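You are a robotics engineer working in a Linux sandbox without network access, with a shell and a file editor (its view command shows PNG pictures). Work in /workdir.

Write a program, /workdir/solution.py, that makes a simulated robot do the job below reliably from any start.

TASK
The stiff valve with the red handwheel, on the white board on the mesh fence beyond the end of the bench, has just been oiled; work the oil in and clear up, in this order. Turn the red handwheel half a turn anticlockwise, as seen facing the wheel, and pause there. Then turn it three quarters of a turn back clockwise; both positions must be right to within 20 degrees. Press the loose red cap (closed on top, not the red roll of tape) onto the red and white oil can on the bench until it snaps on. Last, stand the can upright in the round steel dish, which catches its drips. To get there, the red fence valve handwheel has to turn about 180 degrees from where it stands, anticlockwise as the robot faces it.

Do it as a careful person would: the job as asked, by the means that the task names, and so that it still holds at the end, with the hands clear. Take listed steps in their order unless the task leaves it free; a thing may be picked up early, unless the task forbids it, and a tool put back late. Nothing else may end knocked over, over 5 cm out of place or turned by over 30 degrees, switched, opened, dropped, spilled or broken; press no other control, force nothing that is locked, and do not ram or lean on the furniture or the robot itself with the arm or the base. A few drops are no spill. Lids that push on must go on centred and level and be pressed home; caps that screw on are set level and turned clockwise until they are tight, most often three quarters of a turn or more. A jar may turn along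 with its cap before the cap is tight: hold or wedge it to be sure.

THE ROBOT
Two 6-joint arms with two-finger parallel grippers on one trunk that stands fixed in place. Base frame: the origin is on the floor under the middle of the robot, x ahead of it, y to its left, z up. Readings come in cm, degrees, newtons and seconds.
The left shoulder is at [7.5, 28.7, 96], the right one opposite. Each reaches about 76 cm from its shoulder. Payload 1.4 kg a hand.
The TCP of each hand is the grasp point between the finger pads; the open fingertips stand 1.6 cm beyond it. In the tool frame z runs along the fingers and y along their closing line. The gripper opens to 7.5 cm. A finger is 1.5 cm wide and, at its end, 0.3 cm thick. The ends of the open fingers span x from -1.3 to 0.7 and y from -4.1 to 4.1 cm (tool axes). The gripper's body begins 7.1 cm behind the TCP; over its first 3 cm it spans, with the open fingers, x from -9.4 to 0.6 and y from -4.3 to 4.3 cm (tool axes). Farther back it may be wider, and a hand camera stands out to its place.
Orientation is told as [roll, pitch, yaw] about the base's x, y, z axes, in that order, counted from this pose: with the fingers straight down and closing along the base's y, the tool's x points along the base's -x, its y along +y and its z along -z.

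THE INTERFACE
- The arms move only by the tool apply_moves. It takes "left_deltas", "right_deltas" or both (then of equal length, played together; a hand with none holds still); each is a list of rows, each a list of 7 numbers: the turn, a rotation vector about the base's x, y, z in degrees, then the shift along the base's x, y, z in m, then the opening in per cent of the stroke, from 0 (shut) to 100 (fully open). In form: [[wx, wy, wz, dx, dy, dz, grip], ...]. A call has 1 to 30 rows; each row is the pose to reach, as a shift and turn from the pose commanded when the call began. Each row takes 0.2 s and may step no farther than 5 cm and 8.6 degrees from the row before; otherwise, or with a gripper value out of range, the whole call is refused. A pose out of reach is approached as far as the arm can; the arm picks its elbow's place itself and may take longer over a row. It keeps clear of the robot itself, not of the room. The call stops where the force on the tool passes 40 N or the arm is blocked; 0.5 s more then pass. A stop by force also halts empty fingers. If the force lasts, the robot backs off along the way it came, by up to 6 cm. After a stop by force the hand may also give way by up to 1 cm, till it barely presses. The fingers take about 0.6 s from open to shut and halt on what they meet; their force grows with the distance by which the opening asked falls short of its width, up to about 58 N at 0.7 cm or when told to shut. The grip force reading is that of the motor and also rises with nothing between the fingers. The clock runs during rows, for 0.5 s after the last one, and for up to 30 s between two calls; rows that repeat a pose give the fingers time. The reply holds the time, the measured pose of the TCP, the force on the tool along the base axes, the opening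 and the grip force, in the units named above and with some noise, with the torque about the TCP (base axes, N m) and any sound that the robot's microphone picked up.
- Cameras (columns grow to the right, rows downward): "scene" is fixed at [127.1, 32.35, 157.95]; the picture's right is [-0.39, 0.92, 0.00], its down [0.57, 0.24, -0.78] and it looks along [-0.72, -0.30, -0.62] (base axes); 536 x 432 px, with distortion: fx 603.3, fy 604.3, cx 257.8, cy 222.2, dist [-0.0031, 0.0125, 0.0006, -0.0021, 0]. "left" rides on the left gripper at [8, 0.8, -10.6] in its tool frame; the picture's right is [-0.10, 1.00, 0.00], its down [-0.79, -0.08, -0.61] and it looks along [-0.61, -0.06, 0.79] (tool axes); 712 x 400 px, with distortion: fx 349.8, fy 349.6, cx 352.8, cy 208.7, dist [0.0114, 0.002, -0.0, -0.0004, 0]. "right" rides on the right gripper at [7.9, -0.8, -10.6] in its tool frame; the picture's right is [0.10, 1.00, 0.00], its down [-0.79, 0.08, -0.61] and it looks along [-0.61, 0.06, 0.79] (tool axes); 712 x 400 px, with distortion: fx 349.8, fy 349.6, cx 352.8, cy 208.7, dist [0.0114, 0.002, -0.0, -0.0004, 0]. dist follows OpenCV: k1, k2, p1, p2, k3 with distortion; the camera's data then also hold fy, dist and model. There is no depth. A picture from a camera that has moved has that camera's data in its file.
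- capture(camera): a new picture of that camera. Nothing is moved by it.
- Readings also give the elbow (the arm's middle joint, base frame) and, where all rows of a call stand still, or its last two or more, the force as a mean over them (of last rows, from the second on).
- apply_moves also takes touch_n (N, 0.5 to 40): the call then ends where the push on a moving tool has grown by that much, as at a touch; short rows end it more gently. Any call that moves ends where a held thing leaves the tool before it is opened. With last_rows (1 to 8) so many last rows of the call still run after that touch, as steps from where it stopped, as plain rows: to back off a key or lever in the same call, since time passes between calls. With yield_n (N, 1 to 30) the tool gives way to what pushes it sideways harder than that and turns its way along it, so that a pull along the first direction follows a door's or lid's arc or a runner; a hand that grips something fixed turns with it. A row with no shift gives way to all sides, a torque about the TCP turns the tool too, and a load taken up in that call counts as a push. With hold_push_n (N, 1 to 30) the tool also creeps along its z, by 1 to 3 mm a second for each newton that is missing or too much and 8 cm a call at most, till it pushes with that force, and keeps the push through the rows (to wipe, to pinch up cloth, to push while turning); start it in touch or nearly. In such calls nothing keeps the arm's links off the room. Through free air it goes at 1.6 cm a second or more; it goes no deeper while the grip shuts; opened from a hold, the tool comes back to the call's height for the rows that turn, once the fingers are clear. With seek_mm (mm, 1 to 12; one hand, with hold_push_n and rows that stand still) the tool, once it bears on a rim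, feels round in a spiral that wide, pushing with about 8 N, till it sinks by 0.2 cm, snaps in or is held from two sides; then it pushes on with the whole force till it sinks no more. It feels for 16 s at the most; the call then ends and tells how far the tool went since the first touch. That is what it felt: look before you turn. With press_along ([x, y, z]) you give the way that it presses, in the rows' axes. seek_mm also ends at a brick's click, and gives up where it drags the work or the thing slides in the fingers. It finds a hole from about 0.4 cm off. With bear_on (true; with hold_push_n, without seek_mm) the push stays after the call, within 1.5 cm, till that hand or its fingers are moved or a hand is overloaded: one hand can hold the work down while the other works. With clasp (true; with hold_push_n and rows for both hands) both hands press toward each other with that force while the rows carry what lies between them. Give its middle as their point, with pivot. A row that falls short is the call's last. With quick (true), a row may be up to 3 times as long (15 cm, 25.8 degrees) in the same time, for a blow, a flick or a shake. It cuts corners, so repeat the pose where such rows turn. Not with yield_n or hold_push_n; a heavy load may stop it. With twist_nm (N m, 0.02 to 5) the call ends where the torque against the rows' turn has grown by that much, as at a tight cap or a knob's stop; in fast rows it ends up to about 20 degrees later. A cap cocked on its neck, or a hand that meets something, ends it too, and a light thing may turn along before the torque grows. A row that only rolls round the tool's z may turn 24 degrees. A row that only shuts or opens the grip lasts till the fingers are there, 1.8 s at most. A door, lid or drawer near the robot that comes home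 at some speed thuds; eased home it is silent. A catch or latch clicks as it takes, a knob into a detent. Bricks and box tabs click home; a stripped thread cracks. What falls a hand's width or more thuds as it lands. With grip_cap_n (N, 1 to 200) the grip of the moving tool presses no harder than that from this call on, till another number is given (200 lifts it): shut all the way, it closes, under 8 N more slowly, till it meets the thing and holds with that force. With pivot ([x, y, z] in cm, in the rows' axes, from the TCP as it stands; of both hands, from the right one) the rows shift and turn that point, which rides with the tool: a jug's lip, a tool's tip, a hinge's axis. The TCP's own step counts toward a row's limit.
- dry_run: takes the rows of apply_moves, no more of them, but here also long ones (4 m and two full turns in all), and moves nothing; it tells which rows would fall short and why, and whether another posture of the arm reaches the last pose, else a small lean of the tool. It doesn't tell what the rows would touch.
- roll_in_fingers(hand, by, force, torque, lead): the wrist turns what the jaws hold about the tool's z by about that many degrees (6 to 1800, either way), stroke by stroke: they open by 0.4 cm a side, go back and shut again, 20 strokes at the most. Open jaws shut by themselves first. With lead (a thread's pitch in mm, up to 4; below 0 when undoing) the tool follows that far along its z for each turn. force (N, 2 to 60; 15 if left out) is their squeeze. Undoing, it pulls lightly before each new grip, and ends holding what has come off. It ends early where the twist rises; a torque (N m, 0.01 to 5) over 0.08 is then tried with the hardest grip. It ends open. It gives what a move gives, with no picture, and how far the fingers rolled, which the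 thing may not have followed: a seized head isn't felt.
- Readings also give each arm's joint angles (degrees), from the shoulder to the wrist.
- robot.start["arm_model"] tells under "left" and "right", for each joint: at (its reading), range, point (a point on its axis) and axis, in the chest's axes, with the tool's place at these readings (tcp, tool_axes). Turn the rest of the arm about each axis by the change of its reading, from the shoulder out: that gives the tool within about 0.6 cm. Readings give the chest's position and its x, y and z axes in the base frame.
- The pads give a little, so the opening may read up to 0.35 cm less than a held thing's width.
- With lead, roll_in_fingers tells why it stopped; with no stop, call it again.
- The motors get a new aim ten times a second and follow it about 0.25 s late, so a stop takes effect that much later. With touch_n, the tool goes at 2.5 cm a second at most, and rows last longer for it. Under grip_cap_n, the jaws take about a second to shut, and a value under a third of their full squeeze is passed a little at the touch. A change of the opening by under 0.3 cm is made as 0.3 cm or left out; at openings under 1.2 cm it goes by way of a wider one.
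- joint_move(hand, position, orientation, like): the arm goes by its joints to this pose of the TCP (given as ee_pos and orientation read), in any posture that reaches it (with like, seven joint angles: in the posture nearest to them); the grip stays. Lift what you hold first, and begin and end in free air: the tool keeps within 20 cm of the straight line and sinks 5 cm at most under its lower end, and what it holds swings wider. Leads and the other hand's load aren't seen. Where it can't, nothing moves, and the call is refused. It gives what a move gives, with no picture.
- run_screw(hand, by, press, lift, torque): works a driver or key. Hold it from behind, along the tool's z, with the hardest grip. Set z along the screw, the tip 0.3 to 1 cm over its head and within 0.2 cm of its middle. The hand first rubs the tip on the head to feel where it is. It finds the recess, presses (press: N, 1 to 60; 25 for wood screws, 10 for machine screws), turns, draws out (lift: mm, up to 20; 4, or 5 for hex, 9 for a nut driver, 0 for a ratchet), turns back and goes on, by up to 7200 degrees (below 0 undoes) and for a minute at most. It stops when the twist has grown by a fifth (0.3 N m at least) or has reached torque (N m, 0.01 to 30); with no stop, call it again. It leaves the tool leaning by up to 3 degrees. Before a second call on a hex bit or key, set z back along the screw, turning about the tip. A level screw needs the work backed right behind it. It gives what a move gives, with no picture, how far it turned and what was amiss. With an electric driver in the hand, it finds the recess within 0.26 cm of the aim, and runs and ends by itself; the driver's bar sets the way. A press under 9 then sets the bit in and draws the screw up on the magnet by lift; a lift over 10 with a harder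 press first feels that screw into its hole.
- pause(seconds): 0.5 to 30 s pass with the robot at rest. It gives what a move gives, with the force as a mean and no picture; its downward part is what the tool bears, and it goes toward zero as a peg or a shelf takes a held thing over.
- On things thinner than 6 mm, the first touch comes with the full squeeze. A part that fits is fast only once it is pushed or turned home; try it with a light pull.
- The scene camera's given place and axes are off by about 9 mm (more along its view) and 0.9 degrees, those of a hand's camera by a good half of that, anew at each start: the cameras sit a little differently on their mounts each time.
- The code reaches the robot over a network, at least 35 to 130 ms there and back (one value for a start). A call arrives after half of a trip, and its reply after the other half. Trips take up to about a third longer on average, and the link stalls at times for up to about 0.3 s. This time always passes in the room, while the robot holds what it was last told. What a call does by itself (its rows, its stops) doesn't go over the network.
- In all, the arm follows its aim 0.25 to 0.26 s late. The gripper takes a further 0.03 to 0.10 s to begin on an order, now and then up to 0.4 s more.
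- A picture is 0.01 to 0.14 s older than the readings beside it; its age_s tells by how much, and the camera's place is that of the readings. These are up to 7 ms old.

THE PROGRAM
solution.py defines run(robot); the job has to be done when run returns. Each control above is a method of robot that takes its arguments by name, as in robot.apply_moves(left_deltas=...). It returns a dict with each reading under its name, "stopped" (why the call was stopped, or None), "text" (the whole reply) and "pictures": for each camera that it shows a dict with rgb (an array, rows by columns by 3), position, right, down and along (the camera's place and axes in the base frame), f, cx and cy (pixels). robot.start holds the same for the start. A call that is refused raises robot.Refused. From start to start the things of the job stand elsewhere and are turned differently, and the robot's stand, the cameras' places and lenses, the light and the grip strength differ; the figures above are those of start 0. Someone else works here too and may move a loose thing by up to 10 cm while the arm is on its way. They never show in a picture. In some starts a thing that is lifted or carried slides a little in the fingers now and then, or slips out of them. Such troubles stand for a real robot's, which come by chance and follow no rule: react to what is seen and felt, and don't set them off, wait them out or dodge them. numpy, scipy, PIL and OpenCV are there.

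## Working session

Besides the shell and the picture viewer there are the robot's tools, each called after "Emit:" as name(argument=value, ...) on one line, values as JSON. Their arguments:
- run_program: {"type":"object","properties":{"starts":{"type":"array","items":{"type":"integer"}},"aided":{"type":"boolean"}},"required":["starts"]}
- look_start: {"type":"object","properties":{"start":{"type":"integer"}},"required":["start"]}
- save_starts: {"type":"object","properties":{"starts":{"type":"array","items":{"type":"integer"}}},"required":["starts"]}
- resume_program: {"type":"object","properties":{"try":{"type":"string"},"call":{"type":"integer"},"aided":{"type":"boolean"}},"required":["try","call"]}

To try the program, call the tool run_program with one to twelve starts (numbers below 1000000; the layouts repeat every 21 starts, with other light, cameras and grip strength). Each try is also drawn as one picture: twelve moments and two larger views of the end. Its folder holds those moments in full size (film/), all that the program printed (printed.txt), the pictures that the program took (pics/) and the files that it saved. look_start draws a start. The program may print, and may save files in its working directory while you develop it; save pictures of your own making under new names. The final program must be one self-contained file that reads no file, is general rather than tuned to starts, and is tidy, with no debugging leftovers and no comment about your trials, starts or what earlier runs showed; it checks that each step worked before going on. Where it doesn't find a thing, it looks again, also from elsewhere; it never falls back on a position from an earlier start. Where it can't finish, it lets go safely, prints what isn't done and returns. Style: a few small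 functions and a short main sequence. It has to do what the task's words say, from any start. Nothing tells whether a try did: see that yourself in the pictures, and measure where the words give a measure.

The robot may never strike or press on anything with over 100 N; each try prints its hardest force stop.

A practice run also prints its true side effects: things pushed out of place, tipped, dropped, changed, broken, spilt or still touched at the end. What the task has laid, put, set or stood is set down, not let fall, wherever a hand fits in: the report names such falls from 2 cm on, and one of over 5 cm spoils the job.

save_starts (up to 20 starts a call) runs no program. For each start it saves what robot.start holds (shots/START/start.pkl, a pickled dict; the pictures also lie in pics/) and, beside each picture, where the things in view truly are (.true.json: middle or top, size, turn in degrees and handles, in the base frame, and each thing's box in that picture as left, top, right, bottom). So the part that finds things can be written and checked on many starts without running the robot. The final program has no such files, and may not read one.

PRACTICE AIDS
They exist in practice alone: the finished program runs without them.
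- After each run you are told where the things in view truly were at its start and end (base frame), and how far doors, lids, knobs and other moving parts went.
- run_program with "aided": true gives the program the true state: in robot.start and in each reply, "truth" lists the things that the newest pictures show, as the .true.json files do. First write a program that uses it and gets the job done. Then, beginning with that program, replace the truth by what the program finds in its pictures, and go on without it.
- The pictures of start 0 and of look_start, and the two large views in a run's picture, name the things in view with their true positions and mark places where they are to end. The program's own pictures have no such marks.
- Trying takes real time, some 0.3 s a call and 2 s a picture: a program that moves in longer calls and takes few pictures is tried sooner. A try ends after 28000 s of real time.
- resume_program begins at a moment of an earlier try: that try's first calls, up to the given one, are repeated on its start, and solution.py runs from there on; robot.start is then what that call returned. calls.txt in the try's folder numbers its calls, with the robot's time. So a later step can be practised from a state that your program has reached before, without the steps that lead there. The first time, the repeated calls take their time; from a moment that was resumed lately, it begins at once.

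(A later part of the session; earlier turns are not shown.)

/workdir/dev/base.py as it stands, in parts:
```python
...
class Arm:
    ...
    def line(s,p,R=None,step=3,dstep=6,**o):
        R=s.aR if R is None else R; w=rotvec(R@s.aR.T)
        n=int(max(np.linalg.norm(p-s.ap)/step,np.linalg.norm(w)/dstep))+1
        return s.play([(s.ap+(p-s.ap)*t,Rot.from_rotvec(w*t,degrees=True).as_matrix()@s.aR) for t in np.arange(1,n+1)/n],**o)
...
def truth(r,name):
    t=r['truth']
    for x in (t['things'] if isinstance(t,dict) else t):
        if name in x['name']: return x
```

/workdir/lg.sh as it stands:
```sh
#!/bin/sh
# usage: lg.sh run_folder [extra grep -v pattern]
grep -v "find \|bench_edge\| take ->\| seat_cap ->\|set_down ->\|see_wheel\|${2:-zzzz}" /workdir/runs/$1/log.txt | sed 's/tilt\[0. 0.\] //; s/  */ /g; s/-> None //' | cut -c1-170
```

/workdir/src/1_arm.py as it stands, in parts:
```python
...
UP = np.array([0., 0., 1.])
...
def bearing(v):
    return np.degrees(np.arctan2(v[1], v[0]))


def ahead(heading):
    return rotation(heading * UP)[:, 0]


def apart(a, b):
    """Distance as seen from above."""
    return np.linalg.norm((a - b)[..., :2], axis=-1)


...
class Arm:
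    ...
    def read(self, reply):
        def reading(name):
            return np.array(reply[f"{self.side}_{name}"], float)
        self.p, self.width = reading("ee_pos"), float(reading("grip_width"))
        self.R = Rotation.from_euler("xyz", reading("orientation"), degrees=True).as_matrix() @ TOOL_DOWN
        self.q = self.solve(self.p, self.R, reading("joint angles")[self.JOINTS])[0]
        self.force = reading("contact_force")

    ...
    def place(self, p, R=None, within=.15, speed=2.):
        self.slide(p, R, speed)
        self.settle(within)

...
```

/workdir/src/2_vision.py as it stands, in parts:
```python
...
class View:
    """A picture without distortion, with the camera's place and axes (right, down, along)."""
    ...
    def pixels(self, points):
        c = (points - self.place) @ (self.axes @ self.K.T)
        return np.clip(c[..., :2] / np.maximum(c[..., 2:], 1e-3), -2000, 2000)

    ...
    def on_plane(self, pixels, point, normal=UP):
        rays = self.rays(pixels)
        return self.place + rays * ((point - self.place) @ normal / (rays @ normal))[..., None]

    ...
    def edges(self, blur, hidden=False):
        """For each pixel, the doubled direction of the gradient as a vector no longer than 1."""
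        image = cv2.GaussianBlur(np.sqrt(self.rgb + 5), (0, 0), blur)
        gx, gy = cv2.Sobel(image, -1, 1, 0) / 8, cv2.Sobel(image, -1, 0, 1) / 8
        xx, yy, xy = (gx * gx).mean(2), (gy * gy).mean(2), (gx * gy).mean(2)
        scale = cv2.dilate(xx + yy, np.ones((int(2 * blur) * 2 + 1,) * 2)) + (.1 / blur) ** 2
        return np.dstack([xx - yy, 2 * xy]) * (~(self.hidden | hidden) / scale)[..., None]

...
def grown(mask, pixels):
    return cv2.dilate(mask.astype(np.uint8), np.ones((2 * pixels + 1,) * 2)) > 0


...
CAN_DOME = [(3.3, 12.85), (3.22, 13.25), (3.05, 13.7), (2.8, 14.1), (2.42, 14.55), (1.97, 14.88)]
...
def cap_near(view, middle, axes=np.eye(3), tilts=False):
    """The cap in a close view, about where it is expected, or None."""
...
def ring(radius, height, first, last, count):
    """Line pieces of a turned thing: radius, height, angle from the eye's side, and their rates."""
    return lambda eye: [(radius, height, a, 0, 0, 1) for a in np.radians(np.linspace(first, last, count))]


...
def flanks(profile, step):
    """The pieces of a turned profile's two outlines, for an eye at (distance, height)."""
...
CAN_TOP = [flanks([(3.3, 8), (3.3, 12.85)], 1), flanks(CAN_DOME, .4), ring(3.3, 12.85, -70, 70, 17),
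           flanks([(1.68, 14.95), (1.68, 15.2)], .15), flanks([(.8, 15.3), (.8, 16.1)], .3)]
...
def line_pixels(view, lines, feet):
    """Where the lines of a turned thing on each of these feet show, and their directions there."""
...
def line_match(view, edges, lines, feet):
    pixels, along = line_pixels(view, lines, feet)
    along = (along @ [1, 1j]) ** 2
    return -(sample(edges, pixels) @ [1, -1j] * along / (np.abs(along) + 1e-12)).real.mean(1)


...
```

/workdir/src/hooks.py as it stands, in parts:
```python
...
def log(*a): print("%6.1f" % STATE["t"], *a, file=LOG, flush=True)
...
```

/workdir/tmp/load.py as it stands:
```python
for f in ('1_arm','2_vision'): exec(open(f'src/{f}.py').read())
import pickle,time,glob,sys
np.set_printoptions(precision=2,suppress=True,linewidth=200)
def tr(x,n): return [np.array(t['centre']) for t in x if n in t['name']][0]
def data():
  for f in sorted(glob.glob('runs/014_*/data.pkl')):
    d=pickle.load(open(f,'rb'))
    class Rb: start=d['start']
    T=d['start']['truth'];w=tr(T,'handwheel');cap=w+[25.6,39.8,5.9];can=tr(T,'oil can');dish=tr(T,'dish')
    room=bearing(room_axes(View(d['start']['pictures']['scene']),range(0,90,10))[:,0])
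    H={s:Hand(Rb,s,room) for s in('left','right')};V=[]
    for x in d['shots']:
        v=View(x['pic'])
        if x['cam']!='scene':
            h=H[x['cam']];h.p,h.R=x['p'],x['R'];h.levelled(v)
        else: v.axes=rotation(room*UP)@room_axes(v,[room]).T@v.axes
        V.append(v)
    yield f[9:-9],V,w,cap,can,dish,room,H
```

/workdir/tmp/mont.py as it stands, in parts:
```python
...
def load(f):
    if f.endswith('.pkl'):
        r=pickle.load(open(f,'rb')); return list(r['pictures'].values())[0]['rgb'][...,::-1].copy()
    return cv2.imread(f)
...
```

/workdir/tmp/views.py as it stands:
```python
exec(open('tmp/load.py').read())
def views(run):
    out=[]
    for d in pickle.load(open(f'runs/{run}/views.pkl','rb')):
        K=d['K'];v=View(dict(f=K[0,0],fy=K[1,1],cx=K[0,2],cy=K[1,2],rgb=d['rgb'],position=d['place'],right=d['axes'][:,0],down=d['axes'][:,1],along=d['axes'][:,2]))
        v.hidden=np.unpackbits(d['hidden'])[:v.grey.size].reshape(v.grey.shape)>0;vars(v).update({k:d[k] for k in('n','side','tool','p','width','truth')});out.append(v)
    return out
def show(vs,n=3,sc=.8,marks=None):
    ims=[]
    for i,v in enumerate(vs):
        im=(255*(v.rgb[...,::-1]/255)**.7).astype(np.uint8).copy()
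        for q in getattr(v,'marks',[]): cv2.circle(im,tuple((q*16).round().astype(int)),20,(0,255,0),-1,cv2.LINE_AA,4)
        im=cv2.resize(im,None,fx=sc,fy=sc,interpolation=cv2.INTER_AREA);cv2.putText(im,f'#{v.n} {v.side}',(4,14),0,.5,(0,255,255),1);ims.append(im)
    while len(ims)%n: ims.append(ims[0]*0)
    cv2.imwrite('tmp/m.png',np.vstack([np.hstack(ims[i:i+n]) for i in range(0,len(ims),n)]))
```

Emit:
run_program(starts=[23,24,27,28,29,30,31,32,33,34], aided=true)

```text
start 23: the program ran to its end; ended at 230 s after 216 calls; force stops 0; side effects: none; picture: runs/018_start23/film.png
truly, at the start (base frame, cm): red fence valve handwheel middle [40.9, -38.4, 68.4], turned to 360.0 degrees (shut 0.0, open 1440.0); penetrating oil can middle [57.2, 11.1, 80.1], turned -42.0 degrees; steel parts dish middle [52.8, 28.3, 74.1], turned -56.0 degrees; red tie tab middle [52.5, -40.2, 76.9], turned to -0.0 degrees (shut 0.0, open 25.0)
truly, at the end (base frame, cm): red fence valve handwheel middle [40.9, -38.4, 68.4], turned to 360.0 degrees (shut 0.0, open 1440.0); penetrating oil can middle [53.1, 27.7, 81.5], turned -25.0 degrees; steel parts dish middle [52.7, 28.3, 74.1], turned -56.0 degrees; lid middle [53.1, 27.7, 88.7], turned 128.0 degrees
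truly, parts that move: red fence valve handwheel turns from 0 (shut) to 1440 (open) degrees: 360 at the start, 360 to 360 on the way, 360 at the end; red tie tab turns from 0 (shut) to 25 (open) degrees: -0 at the start, -0 to -0 on the way, -0 at the end; yellow cable tie tail turns from 0 (shut) to 30 (open) degrees: -0 at the start, -0 to -0 on the way, -0 at the end; green bench valve handwheel turns from 0 (shut) to 1440 (open) degrees: 0 at the start, 0 to 0 on the way, 0 at the end
Starting over: stopped in row 1 (left hand): the arm was blocked; the commanded pose is now the measured one.
All done.

start 24: the program ran to its end; ended at 114 s after 108 calls; force stops 0; side effects: none; picture: runs/018_start24/film.png
truly, at the start (base frame, cm): red fence valve handwheel middle [44.5, -34.8, 68.4], turned to 360.0 degrees (shut 0.0, open 1440.0); penetrating oil can middle [60.5, 15.5, 80.1], turned -113.0 degrees; steel parts dish middle [48.2, 31.2, 74.1], turned 101.0 degrees; red tie tab middle [56.1, -36.6, 76.9], turned to -0.0 degrees (shut 0.0, open 25.0)
truly, at the end (base frame, cm): red fence valve handwheel middle [44.5, -34.8, 68.4], turned to 360.0 degrees (shut 0.0, open 1440.0); penetrating oil can middle [48.5, 30.8, 81.5], turned -106.0 degrees; steel parts dish middle [48.2, 31.2, 74.1], turned 102.0 degrees; lid middle [48.5, 30.8, 88.7], turned 117.0 degrees; red tie tab middle [56.1, -36.6, 76.9], turned to -0.0 degrees (shut 0.0, open 25.0)
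truly, parts that move: red fence valve handwheel turns from 0 (shut) to 1440 (open) degrees: 360 at the start, 360 to 360 on the way, 360 at the end; red tie tab turns from 0 (shut) to 25 (open) degrees: -0 at the start, -0 to -0 on the way, -0 at the end; yellow cable tie tail turns from 0 (shut) to 30 (open) degrees: -0 at the start, -0 to -0 on the way, -0 at the end; green bench valve handwheel turns from 0 (shut) to 1440 (open) degrees: 0 at the start, 0 to 0 on the way, 0 at the end; fittings drawer slides from 0 (shut) to 340 (open) mm: 0 at the start, 0 to 0 on the way, 0 at the end
All done.

start 27: the program ran to its end; ended at 142 s after 141 calls; force stops 0; side effects: none; picture: runs/018_start27/film.png
truly, at the start (base frame, cm): red fence valve handwheel middle [40.9, -31.3, 68.4], turned to 360.0 degrees (shut 0.0, open 1440.0); penetrating oil can middle [60.5, 15.8, 80.1], turned 135.0 degrees; steel parts dish middle [48.8, 25.9, 74.1], turned -50.0 degrees; lid middle [66.5, 8.5, 74.3], turned 135.0 degrees; red tie tab middle [52.5, -33.1, 76.9], turned to -0.0 degrees (shut 0.0, open 25.0)
truly, at the end (base frame, cm): red fence valve handwheel middle [40.9, -31.3, 68.4], turned to 360.0 degrees (shut 0.0, open 1440.0); penetrating oil can middle [49.5, 25.8, 81.5], turned 145.0 degrees; steel parts dish middle [48.5, 25.7, 74.1], turned -52.0 degrees; lid middle [49.5, 25.8, 88.7], turned 139.0 degrees; red tie tab middle [52.5, -33.1, 76.9], turned to -0.0 degrees (shut 0.0, open 25.0)
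truly, parts that move: red fence valve handwheel turns from 0 (shut) to 1440 (open) degrees: 360 at the start, 360 to 360 on the way, 360 at the end; red tie tab turns from 0 (shut) to 25 (open) degrees: -0 at the start, -0 to -0 on the way, -0 at the end; yellow cable tie tail turns from 0 (shut) to 30 (open) degrees: -0 at the start, -0 to -0 on the way, -0 at the end; green bench valve handwheel turns from 0 (shut) to 1440 (open) degrees: 0 at the start, 0 to 0 on the way, 0 at the end; fittings drawer slides from 0 (shut) to 340 (open) mm: 0 at the start, 0 to 0 on the way, 0 at the end
All done.

start 28: the program ran to its end; ended at 115 s after 113 calls; force stops 0; side effects: none; picture: runs/018_start28/film.png
truly, at the start (base frame, cm): red fence valve handwheel middle [44.5, -27.8, 68.4], turned to 360.0 degrees (shut 0.0, open 1440.0); penetrating oil can middle [60.7, 22.6, 80.1], turned 130.0 degrees; steel parts dish middle [50.7, 36.3, 74.1], turned -117.0 degrees; red tie tab middle [56.1, -29.5, 76.9], turned to -0.0 degrees (shut 0.0, open 25.0)
truly, at the end (base frame, cm): red fence valve handwheel middle [44.5, -27.8, 68.4], turned to 360.0 degrees (shut 0.0, open 1440.0); penetrating oil can middle [51.4, 36.1, 81.5], turned 135.0 degrees; steel parts dish middle [50.7, 36.3, 74.1], turned -116.0 degrees; lid middle [51.4, 36.1, 88.7], turned 114.0 degrees; red tie tab middle [56.1, -29.5, 76.9], turned to -0.0 degrees (shut 0.0, open 25.0)
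truly, parts that move: red fence valve handwheel turns from 0 (shut) to 1440 (open) degrees: 360 at the start, 360 to 360 on the way, 360 at the end; red tie tab turns from 0 (shut) to 25 (open) degrees: -0 at the start, -0 to -0 on the way, -0 at the end; yellow cable tie tail turns from 0 (shut) to 30 (open) degrees: -0 at the start, -0 to -0 on the way, -0 at the end; green bench valve handwheel turns from 0 (shut) to 1440 (open) degrees: 0 at the start, 0 to 0 on the way, 0 at the end; fittings drawer slides from 0 (shut) to 340 (open) mm: 0 at the start, 0 to 0 on the way, 0 at the end
All done.

start 29: the program ran to its end; ended at 329 s after 269 calls; force stops 0; side effects: parts dish was pushed out of place; oil spray/cap is still touched; picture: runs/018_start29/film.png
truly, at the start (base frame, cm): red fence valve handwheel middle [44.5, -27.8, 68.4], turned to 360.0 degrees (shut 0.0, open 1440.0); penetrating oil can middle [63.3, 24.8, 80.1], turned -87.0 degrees; steel parts dish middle [57.1, 37.6, 74.1], turned -45.0 degrees; red tie tab middle [56.1, -29.5, 76.9], turned to -0.0 degrees (shut 0.0, open 25.0)
truly, at the end (base frame, cm): red fence valve handwheel middle [44.5, -27.8, 68.4], turned to 360.0 degrees (shut 0.0, open 1440.0); penetrating oil can middle [63.1, 24.5, 80.3], turned -82.0 degrees; steel parts dish middle [53.5, 54.0, 74.1], turned -68.0 degrees; lid middle [63.8, 24.4, 87.5], turned 138.0 degrees; brass test port cap middle [82.9, 18.9, 78.9], turned 135.0 degrees; green bench valve handwheel middle [90.9, 42.1, 80.6], turned to 0.0 degrees (shut 0.0, open 1440.0); white valve adapter middle [78.8, 54.7, 74.8], turned -150.0 degrees; insulating tape middle [98.3, 31.8, 72.9], turned 135.0 degrees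; copper elbow middle [60.1, 60.2, 73.3], turned 134.0 degrees; red tie tab middle [56.1, -29.5, 76.9], turned to -0.0 degrees (shut 0.0, open 25.0)
truly, parts that move: red fence valve handwheel turns from 0 (shut) to 1440 (open) degrees: 360 at the start, 360 to 360 on the way, 360 at the end; red tie tab turns from 0 (shut) to 25 (open) degrees: -0 at the start, -0 to -0 on the way, -0 at the end; yellow cable tie tail turns from 0 (shut) to 30 (open) degrees: -0 at the start, -0 to -0 on the way, -0 at the end; green bench valve handwheel turns from 0 (shut) to 1440 (open) degrees: 0 at the start, 0 to 0 on the way, 0 at the end; fittings drawer slides from 0 (shut) to 340 (open) mm: 0 at the start, 0 to 0 on the way, 0 at the end
Starting over: stopped in row 1 (left hand): the arm was blocked; the commanded pose is now the measured one.
The left hand is not clear: stopped in row 2 (left hand): the arm was blocked; the commanded pose is now the measured one.
Starting over: the cap is not to be seen.
The left hand is not clear: stopped in row 2 (left hand): the arm was blocked; the commanded pose is now the measured one.
Starting over: the cap is not to be seen.
The left hand is not clear: stopped in row 2 (left hand): the arm was blocked; the commanded pose is now the measured one.
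Starting over: the cap is not to be seen.
The left hand is not clear: stopped in row 2 (left hand): the arm was blocked; the commanded pose is now the measured one.
Starting over: the cap is not to be seen.
The left hand is not clear: stopped in row 2 (left hand): the arm was blocked; the commanded pose is now the measured one.
Starting over: the cap is not to be seen.
The left hand is not clear: stopped in row 2 (left hand): the arm was blocked; the commanded pose is now the measured one.
Starting over: the cap is not to be seen.
The left hand is not clear: stopped in row 2 (left hand): the arm was blocked; the commanded pose is now the measured one.
Starting over: the cap is not to be seen.
The left hand is not clear: stopped in row 2 (left hand): the arm was blocked; the commanded pose is now the measured one.
Not done: standing the can in the dish

start 30: the program ran to its end; ended at 109 s after 109 calls; force stops 0; side effects: none; picture: runs/018_start30/film.png
truly, at the start (base frame, cm): red fence valve handwheel middle [40.9, -38.4, 68.4], turned to 360.0 degrees (shut 0.0, open 1440.0); penetrating oil can middle [53.0, 16.8, 80.1], turned 142.0 degrees; steel parts dish middle [46.2, 30.4, 74.1], turned 36.0 degrees; red tie tab middle [52.5, -40.2, 76.9], turned to -0.0 degrees (shut 0.0, open 25.0)
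truly, at the end (base frame, cm): red fence valve handwheel middle [40.9, -38.4, 68.4], turned to 360.0 degrees (shut 0.0, open 1440.0); penetrating oil can middle [46.7, 30.1, 81.5], turned 149.0 degrees; steel parts dish middle [46.2, 30.4, 74.1], turned 36.0 degrees; lid middle [46.7, 30.1, 88.7], turned 140.0 degrees
truly, parts that move: red fence valve handwheel turns from 0 (shut) to 1440 (open) degrees: 360 at the start, 360 to 360 on the way, 360 at the end; red tie tab turns from 0 (shut) to 25 (open) degrees: -0 at the start, -0 to -0 on the way, -0 at the end; yellow cable tie tail turns from 0 (shut) to 30 (open) degrees: -0 at the start, -0 to -0 on the way, -0 at the end; green bench valve handwheel turns from 0 (shut) to 1440 (open) degrees: 0 at the start, 0 to 0 on the way, 0 at the end
All done.

start 31: the program ran to its end; ended at 103 s after 98 calls; force stops 0; side effects: none; picture: runs/018_start31/film.png
truly, at the start (base frame, cm): red fence valve handwheel middle [40.9, -31.3, 68.4], turned to 360.0 degrees (shut 0.0, open 1440.0); penetrating oil can middle [48.8, 20.8, 80.1], turned -46.0 degrees; steel parts dish middle [49.6, 41.6, 74.1], turned -78.0 degrees; red tie tab middle [52.5, -33.1, 76.9], turned to -0.0 degrees (shut 0.0, open 25.0); lid middle [66.5, 8.5, 74.3], turned 135.0 degrees
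truly, at the end (base frame, cm): red fence valve handwheel middle [40.9, -31.3, 68.4], turned to 360.0 degrees (shut 0.0, open 1440.0); penetrating oil can middle [50.5, 41.0, 81.5], turned -15.0 degrees; steel parts dish middle [49.6, 41.6, 74.1], turned -78.0 degrees; lid middle [50.5, 41.0, 88.7], turned 161.0 degrees; red tie tab middle [52.5, -33.1, 76.9], turned to -0.0 degrees (shut 0.0, open 25.0)
truly, parts that move: red fence valve handwheel turns from 0 (shut) to 1440 (open) degrees: 360 at the start, 360 to 360 on the way, 360 at the end; red tie tab turns from 0 (shut) to 25 (open) degrees: -0 at the start, -0 to -0 on the way, -0 at the end; yellow cable tie tail turns from 0 (shut) to 30 (open) degrees: -0 at the start, -0 to -0 on the way, -0 at the end; green bench valve handwheel turns from 0 (shut) to 1440 (open) degrees: 0 at the start, 0 to 0 on the way, 0 at the end; fittings drawer slides from 0 (shut) to 340 (open) mm: 0 at the start, 0 to 0 on the way, 0 at the end
All done.

start 32: the program ran to its end; ended at 145 s after 144 calls; force stops 0; side effects: none; picture: runs/018_start32/film.png
truly, at the start (base frame, cm): red fence valve handwheel middle [44.5, -34.8, 68.4], turned to 360.0 degrees (shut 0.0, open 1440.0); penetrating oil can middle [64.4, 11.9, 80.1], turned 135.0 degrees; steel parts dish middle [54.6, 35.8, 74.1], turned -113.0 degrees; red tie tab middle [56.1, -36.6, 76.9], turned to -0.0 degrees (shut 0.0, open 25.0)
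truly, at the end (base frame, cm): red fence valve handwheel middle [44.5, -34.8, 68.4], turned to 360.0 degrees (shut 0.0, open 1440.0); penetrating oil can middle [55.5, 35.5, 81.5], turned 159.0 degrees; steel parts dish middle [54.6, 35.8, 74.1], turned -113.0 degrees; lid middle [55.5, 35.5, 88.7], turned 153.0 degrees; red tie tab middle [56.1, -36.6, 76.9], turned to -0.0 degrees (shut 0.0, open 25.0)
truly, parts that move: red fence valve handwheel turns from 0 (shut) to 1440 (open) degrees: 360 at the start, 360 to 360 on the way, 360 at the end; red tie tab turns from 0 (shut) to 25 (open) degrees: -0 at the start, -0 to -0 on the way, -0 at the end; yellow cable tie tail turns from 0 (shut) to 30 (open) degrees: -0 at the start, -0 to -0 on the way, -0 at the end; green bench valve handwheel turns from 0 (shut) to 1440 (open) degrees: 0 at the start, 0 to 0 on the way, 0 at the end; fittings drawer slides from 0 (shut) to 340 (open) mm: 0 at the start, 0 to 0 on the way, 0 at the end
All done.

start 33: the program ran to its end; ended at 111 s after 109 calls; force stops 0; side effects: none; picture: runs/018_start33/film.png
truly, at the start (base frame, cm): red fence valve handwheel middle [40.9, -38.4, 68.4], turned to 360.0 degrees (shut 0.0, open 1440.0); penetrating oil can middle [60.2, 13.1, 80.1], turned -5.0 degrees; steel parts dish middle [62.5, 32.0, 74.1], turned 121.0 degrees; lid middle [66.5, 1.4, 74.3], turned 135.0 degrees
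truly, at the end (base frame, cm): red fence valve handwheel middle [40.9, -38.4, 68.4], turned to 360.0 degrees (shut 0.0, open 1440.0); penetrating oil can middle [62.9, 31.2, 81.5], turned 14.0 degrees; steel parts dish middle [62.5, 32.0, 74.1], turned 121.0 degrees; lid middle [62.9, 31.2, 88.7], turned 130.0 degrees; red tie tab middle [52.5, -40.2, 76.9], turned to -0.0 degrees (shut 0.0, open 25.0)
truly, parts that move: red fence valve handwheel turns from 0 (shut) to 1440 (open) degrees: 360 at the start, 360 to 360 on the way, 360 at the end; red tie tab turns from 0 (shut) to 25 (open) degrees: -0 at the start, -0 to -0 on the way, -0 at the end; yellow cable tie tail turns from 0 (shut) to 30 (open) degrees: -0 at the start, -0 to -0 on the way, -0 at the end; green bench valve handwheel turns from 0 (shut) to 1440 (open) degrees: 0 at the start, 0 to 0 on the way, 0 at the end; relief valve ring slides from 0 (shut) to 6 (open) mm: -0 at the start, -0 to -0 on the way, -0 at the end
All done.

start 34: the program ran to its end; ended at 106 s after 109 calls; force stops 0; side effects: none; picture: runs/018_start34/film.png
truly, at the start (base frame, cm): red fence valve handwheel middle [40.9, -38.4, 68.4], turned to 360.0 degrees (shut 0.0, open 1440.0); penetrating oil can middle [57.0, 19.2, 80.1], turned -151.0 degrees; steel parts dish middle [47.0, 32.2, 74.1], turned 61.0 degrees
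truly, at the end (base frame, cm): red fence valve handwheel middle [40.9, -38.4, 68.4], turned to 360.0 degrees (shut 0.0, open 1440.0); penetrating oil can middle [47.5, 31.6, 81.5], turned -147.0 degrees; steel parts dish middle [47.0, 32.2, 74.1], turned 61.0 degrees; lid middle [47.5, 31.6, 88.7], turned 153.0 degrees; red tie tab middle [52.5, -40.2, 76.9], turned to -0.0 degrees (shut 0.0, open 25.0)
truly, parts that move: red fence valve handwheel turns from 0 (shut) to 1440 (open) degrees: 360 at the start, 360 to 360 on the way, 360 at the end; red tie tab turns from 0 (shut) to 25 (open) degrees: -0 at the start, -0 to -0 on the way, -0 at the end; yellow cable tie tail turns from 0 (shut) to 30 (open) degrees: -0 at the start, -0 to -0 on the way, -0 at the end; green bench valve handwheel turns from 0 (shut) to 1440 (open) degrees: 0 at the start, 0 to 0 on the way, 0 at the end
All done.
```

```bash
cd /workdir; echo == 29; ./lg.sh 018_start29 | head -32; grep "find dish" runs/018_start29/log.txt | head -5 | cut -c1-170; echo == 23; ./lg.sh 018_start23 | tail -34
```

```text
== 29
 8.0 #7 plan_capping -> (left, Grasp(h-5 dip47 z0.4), None) | 
 18.3 #14 cap_near -> Cap([70.67 11.84 74.12] m0.96) | cap=[70.0, 12.0, 74.3]
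 29.4 #24 grip | l p[70.3 11.91 74.44] w6.47 F[-8. 2. 1.] push0 | cap=[70.3, 11.5, 74.3] can=[63.3, 24.8, 80.1]
 33.1 #27 cap_near -> Cap([66.91 12.63 92.99] tilt[ 1.52 -0.25] m0.95) | cap=[66.6, 12.6, 93.0]
 38.8 #34 can_near -> [64.46 24.61 71.15] | can=[63.3, 24.8, 80.1]
 42.7 #38 cap_near -> Cap([64.3 24.71 92.51] tilt[-0.2 -0.59] m0.93) | cap=[64.0, 24.8, 92.5]
 45.6 #42 cap_near -> Cap([64.03 24.79 88.77] tilt[ 0.12 -0.33] m0.63) | cap=[64.1, 24.7, 88.8]
 45.6 #42 can_near -> [63.81 24.7 71.57] | can=[63.3, 24.8, 80.1]
 50.9 #49 cap_near -> Cap([63.55 24.7 88.32] tilt[0.08 0.17] m0.63) | cap=[63.5, 24.6, 88.3]
 50.9 #49 can_near -> [64.06 24.68 71.64] | can=[63.4, 24.8, 80.1]
 60.0 #60 sink | l p[63.83 24.71 87.69] w6.47 F[-3. 2. 2.] push0 | cap=[63.8, 24.7, 87.6] can=[63.4, 24.8, 80.1]
 64.3 !! heard: snap
 64.3 #64 press | l p[63.51 25.03 87.05] w6.47 F[-10. -0. 9.] push8 | cap=[63.6, 24.7, 87.3] can=[63.5, 24.7, 80.1]
 66.9 #66 grip | l p[63.55 24.93 87.32] w7.46 F[-2. 1. -2.] push0 | cap=[63.5, 24.7, 87.3] can=[63.5, 24.7, 80.1]
 69.5 #68 withdraw | l p[59.23 25.3 94. ] w7.46 F[ 2. 0. -2.] push0 | cap=[63.5, 24.7, 87.3] can=[63.5, 24.7, 80.1]
 80.3 #80 cap_near -> Cap([64.08 24.68 87.24] m0.90) | cap=[63.5, 24.7, 87.3]
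 89.3 #87 grip | l p[63.86 24.82 83.22] w6.47 F[-1. 1. 2.] push0 | cap=[63.5, 24.6, 87.3] can=[63.5, 24.7, 80.1]
 95.4 #92 lift_can | can=[61.5, 24.8, 80.9]
 108.3 !! stopped in row 1 (left hand): the arm was blocked; the commanded pose is now the measured 
 108.3 #107 set_down RAISED Failed('stopped in row 1 (left hand): the arm was blocked; the commanded pose is now the measured one')
 117.6 !! stopped in row 2 (left hand): the arm was blocked; the commanded pose is now the measured 
 117.6 #114 set_down RAISED Failed('stopped in row 2 (left hand): the arm was blocked; the commanded pose is now the measured one')
 147.9 !! stopped in row 2 (left hand): the arm was blocked; the commanded pose is now the measured 
 147.9 #136 set_down RAISED Failed('stopped in row 2 (left hand): the arm was blocked; the commanded pose is now the measured one')
 178.5 !! stopped in row 2 (left hand): the arm was blocked; the commanded pose is now the measured 
 178.5 #158 set_down RAISED Failed('stopped in row 2 (left hand): the arm was blocked; the commanded pose is now the measured one')
 208.6 !! stopped in row 2 (left hand): the arm was blocked; the commanded pose is now the measured 
 208.6 #180 set_down RAISED Failed('stopped in row 2 (left hand): the arm was blocked; the commanded pose is now the measured one')
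 239.0 !! stopped in row 2 (left hand): the arm was blocked; the commanded pose is now the measured 
 239.0 #202 set_down RAISED Failed('stopped in row 2 (left hand): the arm was blocked; the commanded pose is now the measured one')
 268.8 !! stopped in row 2 (left hand): the arm was blocked; the commanded pose is now the measured 
 268.8 #224 set_down RAISED Failed('stopped in row 2 (left hand): the arm was blocked; the commanded pose is now the measured one')
   8.0 #7 find dish -> [56.63 36.84 72.  ]  | can=[63.3, 24.8, 80.1] dish=[57.1, 37.6, 74.1]
  72.9 #73 find dish -> [57.47 37.72 72.  ]  | cap=[63.5, 24.7, 87.3] can=[63.5, 24.7, 80.1] dish=[57.1, 37.6, 74.1]
  97.6 #96 find dish -> [55.5 46.  72. ]  | cap=[56.8, 35.8, 89.1] can=[56.5, 35.4, 81.9] dish=[54.7, 45.8, 74.1]
 100.3 #100 find dish -> None  | cap=[54.9, 43.8, 89.1] can=[54.6, 43.4, 81.9] dish=[53.4, 53.7, 74.1]
 121.9 #119 find dish -> [54. 54. 72.]  | cap=[30.0, 26.7, 104.7] can=[25.0, 27.8, 99.7] dish=[53.5, 54.0, 74.1]
== 23
 71.8 #62 cap_near -> Cap([63.33 0.94 95.69] tilt[0.14 0.11] m0.93) | cap=[63.4, 1.9, 94.6]
 78.2 #69 can_near -> [54.1 12.79 71.7 ] | can=[52.5, 13.8, 80.1]
 82.3 #73 cap_near -> Cap([54.13 12.67 93.06] tilt[-0.99 0.15] m0.95) | cap=[53.9, 13.2, 92.2]
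 87.8 #80 cap_near -> Cap([54.41 12.69 89.76] tilt[-0.74 0.2 ] m0.88) | cap=[54.1, 13.3, 89.0]
 87.8 #80 can_near -> [53.58 12.7 71.82] | can=[52.5, 13.8, 80.1]
 93.3 #87 cap_near -> Cap([54.19 12.57 89.61] tilt[-2.45 0.72] m0.90) | cap=[54.1, 13.2, 89.1]
 93.3 #87 can_near -> [52.9 12.98 72.02] | can=[52.5, 13.8, 80.1]
 100.7 !! stopped in row 1 (left hand): the arm was blocked; the commanded pose is now the measured 
 100.7 #95 sink RAISED Failed('stopped in row 1 (left hand): the arm was blocked; the commanded pose is now the measured one')
 100.7 #95 seat_cap RAISED Failed('stopped in row 1 (left hand): the arm was blocked; the commanded pose is now the measured one')
 111.8 #104 sink | l p[66.61 0.15 77.27] w6.51 F[ 3. -3. -1.] push0 | cap=[67.0, 1.0, 76.2] can=[52.4, 13.8, 80.1]
 113.4 #105 grip | l p[66.62 0.16 77.28] w7.5 F[ 5. -3. -2.] push0 | cap=[67.9, 1.1, 74.3] can=[52.4, 13.8, 80.1]
 117.1 #107 withdraw | l p[62.42 0.98 97.17] w7.5 F[-10. 7. -2.] push0 | cap=[67.9, 1.1, 74.3] can=[52.4, 13.8, 80.1]
 121.6 #112 plan_capping -> (left, Grasp(h-6 dip38 z1.4), None) | 
 134.8 #121 cap_near -> Cap([68.11 0.05 75.48] m0.90) | cap=[67.9, 1.1, 74.3]
 141.5 #126 grip | l p[67.95 0.15 75.95] w6.48 F[-7. 4. 2.] push0 | cap=[67.8, 0.9, 74.3] can=[52.4, 13.8, 80.1]
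 145.0 #129 cap_near -> Cap([63.84 0.89 92.28] tilt[ 2.72 -1.36] m0.95) | cap=[64.0, 1.9, 91.1]
 151.5 #136 can_near -> [53.64 12.89 72.12] | can=[52.4, 13.8, 80.1]
 154.5 #139 cap_near -> Cap([53.43 12.9 93.45] tilt[-1.01 -0.48] m0.88) | cap=[53.3, 13.4, 92.5]
 157.6 #143 cap_near -> Cap([53.68 12.88 89.88] tilt[ 0.23 -0.28] m0.92) | cap=[53.4, 13.4, 89.0]
 157.6 #143 can_near -> [53.03 13.16 72.36] | can=[52.4, 13.8, 80.1]
 162.9 #150 cap_near -> Cap([52.95 13.21 88.98] tilt[-0.01 0.2 ] m0.94) | cap=[52.7, 13.8, 88.0]
 162.9 #150 can_near -> [52.89 13.18 72.62] | can=[52.4, 13.8, 80.1]
 168.9 #157 sink | l p[52.66 13.38 89.34] w6.48 F[-1. -1. -1.] push0 | cap=[52.5, 13.9, 87.8] can=[52.4, 13.8, 80.1]
 174.3 !! heard: snap
 174.3 #162 press | l p[52.41 13.32 88.37] w6.48 F[-5. 2. 12.] push10 | cap=[52.4, 13.8, 87.3] can=[52.4, 13.8, 80.1]
 177.2 #164 grip | l p[52.18 13.41 88.24] w7.47 F[-4. 2. 1.] push0 | cap=[52.4, 13.8, 87.3] can=[52.4, 13.8, 80.1]
 179.8 #166 withdraw | l p[47.2 15.11 93.43] w7.47 F[-0. -1. -3.] push0 | cap=[52.4, 13.8, 87.3] can=[52.4, 13.8, 80.1]
 191.7 #179 cap_near -> Cap([52.47 13.33 88.32] m0.92) | cap=[52.4, 13.8, 87.3]
 203.0 #189 grip | l p[52.27 13.41 84.36] w6.51 F[-2. 1. 0.] push0 | cap=[52.4, 14.0, 87.3] can=[52.4, 13.9, 80.1]
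 208.4 #194 lift_can | can=[52.0, 14.1, 86.5]
 220.4 #207 sink | l p[53.02 27.77 85.96] w6.51 F[ 2. -0. -6.] push-2 | cap=[53.0, 27.9, 88.8] can=[53.1, 27.8, 81.5]
 223.1 #209 grip | l p[52.73 27.78 85.56] w7.5 F[ 2. -1. -1.] push0 | cap=[53.1, 27.7, 88.7] can=[53.1, 27.7, 81.5]
 226.2 #211 withdraw | l p[46.6 28.07 93.41] w7.5 F[ 0. -0. -3.] push0 | cap=[53.1, 27.7, 88.7] can=[53.1, 27.7, 81.5]
```

View /workdir/runs/018_start29/film.png

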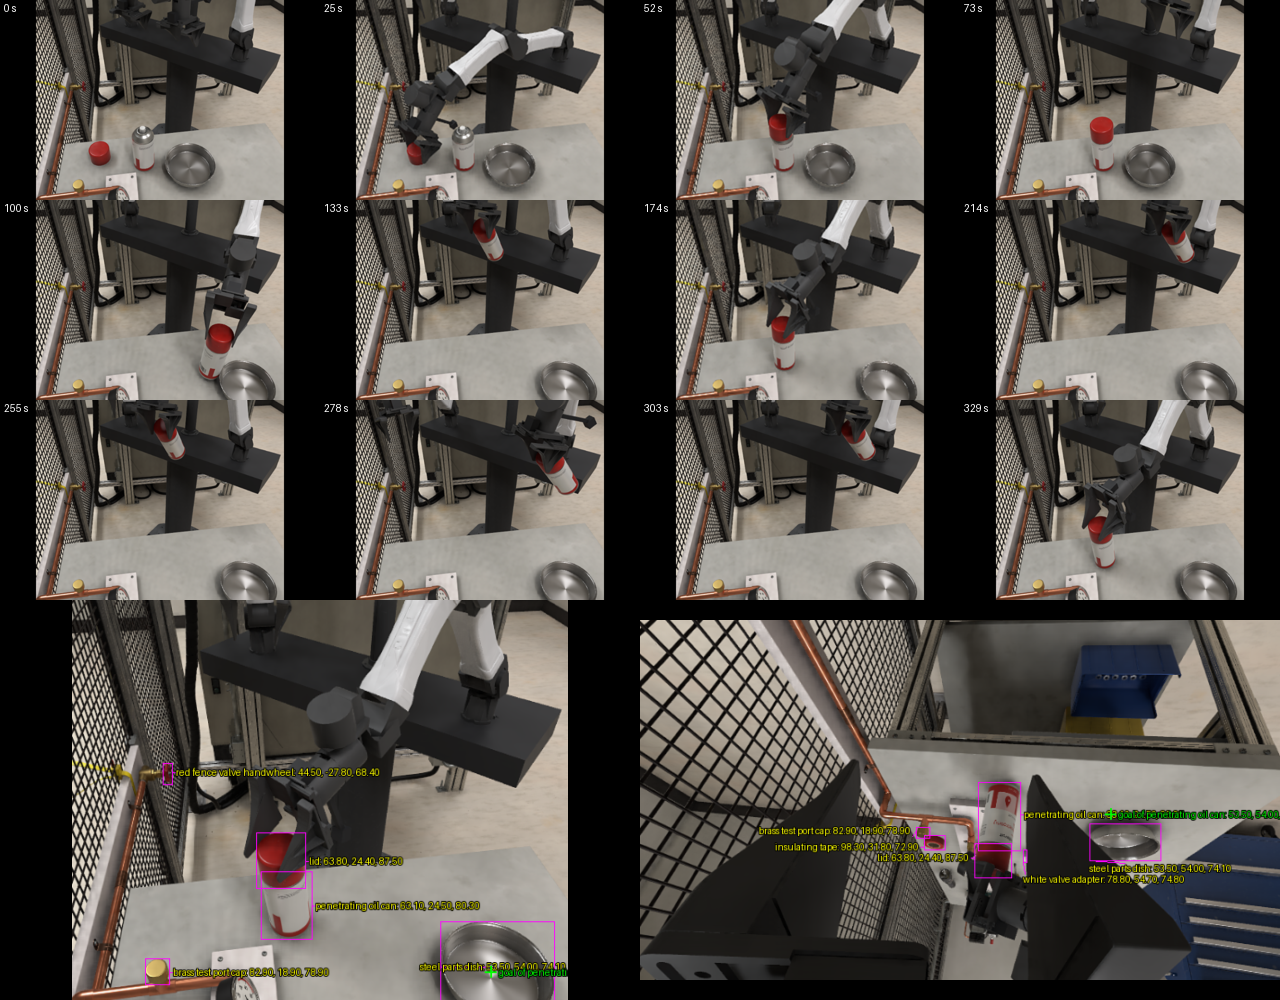

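```bash
cd /workdir; ./lg.sh 018_start23 | head -16; ls runs/018_start29 runs/018_start29/film | head -40; sed -n 86,100p runs/018_start29/calls.txt | cut -c1-260; cat runs/018_start29/printed.txt | head -3
```

```text
 8.4 #7 plan_capping -> (left, Grasp(h15 dip32 z0.9), [54.6 12.61 72. ]) | 
 17.1 #14 can_near -> [58.21 10.15 72.15] | can=[57.2, 11.1, 80.1]
 27.3 #22 grip | l p[57.9 10.17 83.48] w6.45 F[-3. 1. 1.] push0 | cap=[66.5, 1.4, 74.3] can=[57.2, 11.1, 80.1]
 32.2 #27 lift_can | can=[57.1, 11.2, 81.6]
 39.4 #35 sink | l p[54.44 12.68 84.69] w6.45 F[-3. 0. -3.] push-2 | cap=[66.5, 1.4, 74.3] can=[53.7, 13.4, 81.1]
 42.0 #37 grip | l p[53.96 12.77 84.1 ] w7.5 F[-0. 0. 1.] push0 | cap=[66.5, 1.4, 74.3] can=[52.5, 13.8, 80.1]
 44.9 #39 withdraw | l p[50.39 14.06 94.15] w7.5 F[ 0. 0. -3.] push0 | cap=[66.5, 1.4, 74.3] can=[52.5, 13.8, 80.1]
 48.2 #44 plan_capping -> (left, Grasp(h-5 dip44 z0.4), None) | 
 58.5 #51 cap_near -> Cap([66.74 0.26 75.14] m0.97) | cap=[66.5, 1.4, 74.3]
 68.1 #59 grip | l p[66.43 0.37 75.72] w6.51 F[ 5. -3. -1.] push0 | cap=[66.9, 1.2, 74.8] can=[52.5, 13.8, 80.1]
 71.8 #62 cap_near -> Cap([63.33 0.94 95.69] tilt[0.14 0.11] m0.93) | cap=[63.4, 1.9, 94.6]
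 78.2 #69 can_near -> [54.1 12.79 71.7 ] | can=[52.5, 13.8, 80.1]
 82.3 #73 cap_near -> Cap([54.13 12.67 93.06] tilt[-0.99 0.15] m0.95) | cap=[53.9, 13.2, 92.2]
 87.8 #80 cap_near -> Cap([54.41 12.69 89.76] tilt[-0.74 0.2 ] m0.88) | cap=[54.1, 13.3, 89.0]
 87.8 #80 can_near -> [53.58 12.7 71.82] | can=[52.5, 13.8, 80.1]
 93.3 #87 cap_near -> Cap([54.19 12.57 89.61] tilt[-2.45 0.72] m0.90) | cap=[54.1, 13.2, 89.1]
runs/018_start29:
calls.txt
film
film.png
log.txt
pics
printed.txt
solution.py
views.pkl

runs/018_start29/film:
00_0s.png
01_25s.png
02_52s.png
03_73s.png
04_100s.png
05_133s.png
06_174s.png
07_214s.png
08_255s.png
09_278s.png
10_303s.png
11_329s.png
86 86.9 s apply_moves
87 89.3 s apply_moves
88 90.9 s apply_moves
89 91.7 s apply_moves
90 92.7 s apply_moves
91 94.6 s apply_moves
92 95.4 s apply_moves
93 97.6 s apply_moves
94 97.7 s capture
95 97.8 s capture
96 98.0 s capture
97 100.3 s apply_moves
98 100.4 s capture
99 100.5 s capture
100 100.7 s capture
Starting over: stopped in row 1 (left hand): the arm was blocked; the commanded pose is now the measured one.
The left hand is not clear: stopped in row 2 (left hand): the arm was blocked; the commanded pose is now the measured one.
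Starting over: the cap is not to be seen.
```

```bash
cd /workdir; cat > tmp/t18.py <<'E'
exec(open('tmp/views.py').read())
vs=views('018_start29');out=[v for v in vs if v.side=='left' and 75<=v.n<=101]
vs=views('018_start23');out+=[v for v in vs if v.side=='left' and 79<=v.n<=88]
show(out,3,.7)
E
python tmp/t18.py
```

```text
(no output)
```

View /workdir/tmp/m.png

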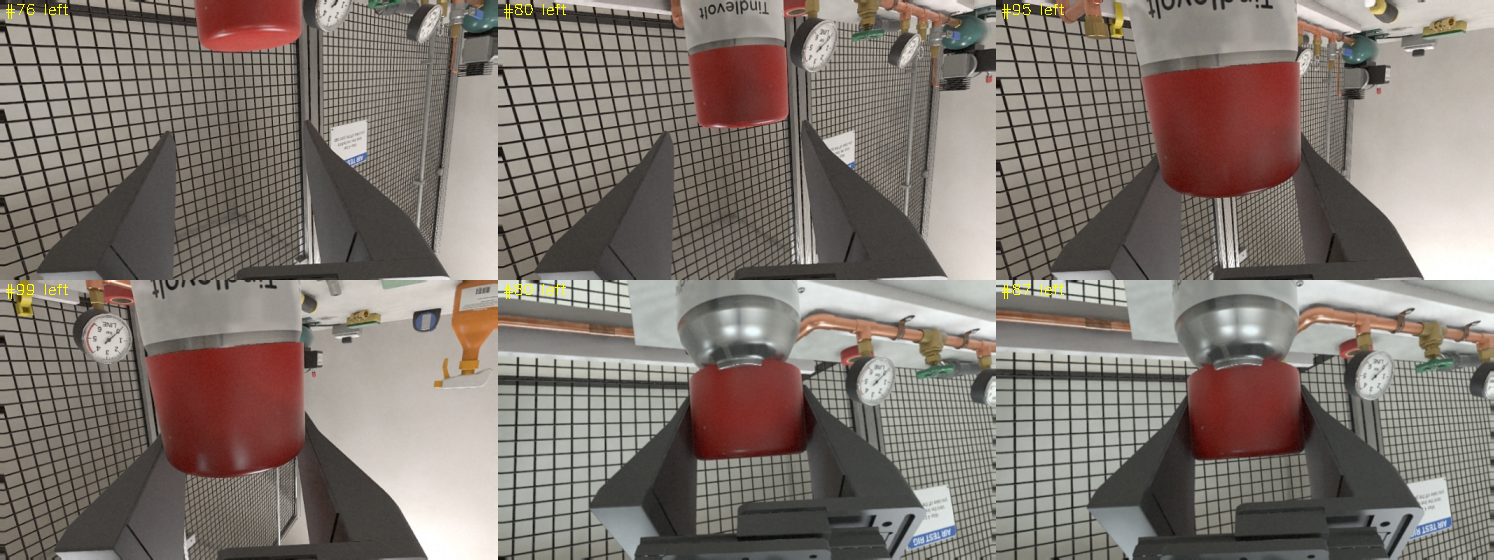

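```bash
cd /workdir; cat > tmp/candata.py <<'E'
exec(open('tmp/views.py').read())
import re
D=[]
for f in sorted(glob.glob('runs/01[6789]_start*/log.txt')+glob.glob('runs/02*_start*/log.txt')):
    run=f.split('/')[1];ns=[int(m) for m in re.findall(r'#(\d+) can_near',open(f).read())]
    for v in views(run):
        if v.n in ns and v.width<7 and 'cap' in v.truth:
            c=np.array(v.truth['cap']['centre']);can=np.array(v.truth['can']['centre'])
            cap=cap_near(v,v.p-.6*UP)
            if cap is None or cap.match<.8: continue
            v.run=run;v.foot=can-8.1*UP+cap.middle-c;v.far=apart(v.foot,v.place);v.rgb=v.rgb.astype(np.uint8);del v.grey
            D.append(vars(v))
pickle.dump(D,open('tmp/candata.pkl','wb'));print(len(D))
E
python tmp/candata.py
cat > tmp/t21.py <<'E'
exec(open('tmp/views.py').read())
def cd():
    for d in pickle.load(open('tmp/candata.pkl','rb')):
        v=View.__new__(View);vars(v).update(d);v.rgb=v.rgb.astype(np.float32);v.grey=v.rgb.mean(2);yield v
E
cat > tmp/t22.py <<'E'
exec(open('tmp/t21.py').read())
V=list(cd())
for lab,vs in (('far',[v for v in V if v.far>18]),('near',[v for v in V if v.far<=18])):
    print(lab,len(vs));E=[v.edges(1,grown(v.red,3)) for v in vs]
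    def scan(name,mk,xs):
        m=np.array([[line_match(v,e,[mk(x)],v.foot[None])[0] for x in xs] for v,e in zip(vs,E)])
        print(' ',name,'best',round(xs[m.mean(0).argmax()],2),'peak %.2f'%m.mean(0).max(),np.round(m.mean(0)[::2],2))
    scan('flank r',lambda r:flanks([(r,9),(r,12.5)],.3),np.arange(2.9,3.6,.03))
    scan('ring h',lambda h:ring(3.25,h,-50,50,17),np.arange(12,13.8,.06))
    for (r0,h0),(r1,h1) in zip(CAN_DOME,CAN_DOME[1:]):
        scan(f'dome {h0} r{r0}',lambda d:flanks([(r0+d,h0),(r1+d,h1)],.1),np.arange(-.4,.41,.04))
    scan('collar r',lambda r:flanks([(r,14.95),(r,15.2)],.1),np.arange(1.3,2.1,.04))
    scan('nozzle r',lambda r:flanks([(r,15.3),(r,16.1)],.1),np.arange(.4,1.2,.04))
E
python tmp/t22.py
```

```text
46
far 16
  flank r best 3.08 peak 0.22 [ 0.15  0.17  0.2   0.22  0.21  0.19  0.19  0.17  0.12  0.07  0.   -0.04]
  ring h best 12.54 peak 0.56 [-0.08 -0.06 -0.01  0.09  0.44  0.47  0.15  0.17  0.3   0.39  0.11 -0.07 -0.09 -0.11 -0.13 -0.06]
  dome 12.85 r3.3 best -0.32 peak 0.27 [ 0.26  0.27  0.24  0.21  0.16  0.03 -0.08 -0.09 -0.08 -0.08 -0.08]
  dome 13.25 r3.22 best -0.2 peak 0.23 [ 0.22  0.19  0.22  0.21  0.07 -0.04 -0.09 -0.1  -0.09 -0.08 -0.08]
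  dome 13.7 r3.05 best -0.24 peak 0.19 [ 0.14  0.15  0.19  0.16  0.06 -0.01 -0.04 -0.03  0.    0.02  0.01]
  dome 14.1 r2.8 best -0.4 peak 0.22 [ 0.22  0.18  0.13  0.07  0.   -0.01  0.02  0.02  0.   -0.   -0.  ]
  dome 14.55 r2.42 best -0.4 peak 0.12 [ 0.12  0.1   0.06  0.02 -0.   -0.02 -0.    0.02  0.03  0.02 -0.  ]
  collar r best 1.46 peak 0.06 [ 0.01  0.04  0.06  0.06  0.05  0.04  0.04  0.01 -0.01  0.01]
  nozzle r best 0.88 peak 0.06 [-0.08 -0.06 -0.04 -0.    0.    0.03  0.06  0.05  0.01  0.  ]
near 30
  flank r best 3.2 peak 0.19 [ 0.06  0.08  0.11  0.13  0.16  0.19  0.18  0.14  0.02 -0.05 -0.05 -0.05]
  ring h best 12.54 peak 0.28 [-0.03 -0.02 -0.    0.03  0.23  0.26  0.08  0.06  0.15  0.26  0.04 -0.09 -0.16 -0.16 -0.15 -0.09]
  dome 12.85 r3.3 best -0.16 peak 0.23 [ 0.17  0.13  0.19  0.23  0.11 -0.05 -0.07 -0.1  -0.09 -0.12 -0.11]
  dome 13.25 r3.22 best -0.28 peak 0.22 [ 0.13  0.2   0.18  0.04 -0.02 -0.02 -0.04 -0.03 -0.04 -0.06 -0.06]
  dome 13.7 r3.05 best -0.32 peak 0.14 [ 0.08  0.14  0.06  0.01 -0.01 -0.01 -0.02 -0.01 -0.01 -0.02  0.  ]
  dome 14.1 r2.8 best -0.32 peak 0.04 [ 0.03  0.04  0.03  0.01  0.01  0.01 -0.   -0.01 -0.   -0.01 -0.01]
  dome 14.55 r2.42 best -0.4 peak 0.02 [0.02 0.01 0.01 0.01 0.   0.   0.   0.   0.   0.   0.01]
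  collar r best 1.34 peak 0.01 [ 0.01  0.01  0.    0.01  0.01 -0.   -0.01 -0.02 -0.01  0.01]
  nozzle r best 0.76 peak 0.01 [-0.   -0.   -0.   -0.    0.01  0.01 -0.    0.01  0.    0.  ]
```

```bash
cd /workdir; cat > tmp/t23.py <<'E'
exec(open('tmp/t21.py').read())
V=list(cd())
for i,v in enumerate(V): print(i,v.run,v.n,'%.0f %.1f'%(v.far,v.place[2]-v.foot[2]),end=' | ')
vs=sorted([v for v in V if v.far>18],key=lambda v:v.place[2]-v.foot[2])[:3]+sorted([v for v in V if v.far<18],key=lambda v:v.place[2]-v.foot[2])[:3]
ims=[]
for v in vs:
    w=ahead(bearing(v.foot-v.place)+90);s=60
    u,h=np.meshgrid(np.arange(-4.3,4.3,1/s),np.arange(17,10,-1/s))
    P=v.foot+u[...,None]*w+h[...,None]*UP
    im=cv2.remap(v.rgb,v.pixels(P).astype(np.float32),None,cv2.INTER_CUBIC).clip(0,255)[...,::-1].astype(np.uint8).copy()
    px=line_pixels(v,CAN_TOP,v.foot[None])[0][0];Q=v.on_plane(px,v.foot,np.cross(w,UP))-v.foot
    for q in Q: cv2.circle(im,(int((q@w+4.3)*s),int((17-q[2])*s)),2,(0,255,0),-1)
    for k in range(11,17): cv2.line(im,(0,(17-k)*s),(20,(17-k)*s),(0,255,255));cv2.putText(im,str(k),(22,(17-k)*s+4),0,.4,(0,255,255))
    ims.append(im)
cv2.imwrite('tmp/m.png',np.vstack([np.hstack(ims[:3]),np.hstack(ims[3:])]))
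E
python tmp/t23.py >/dev/null
```

```text
(no output)
```

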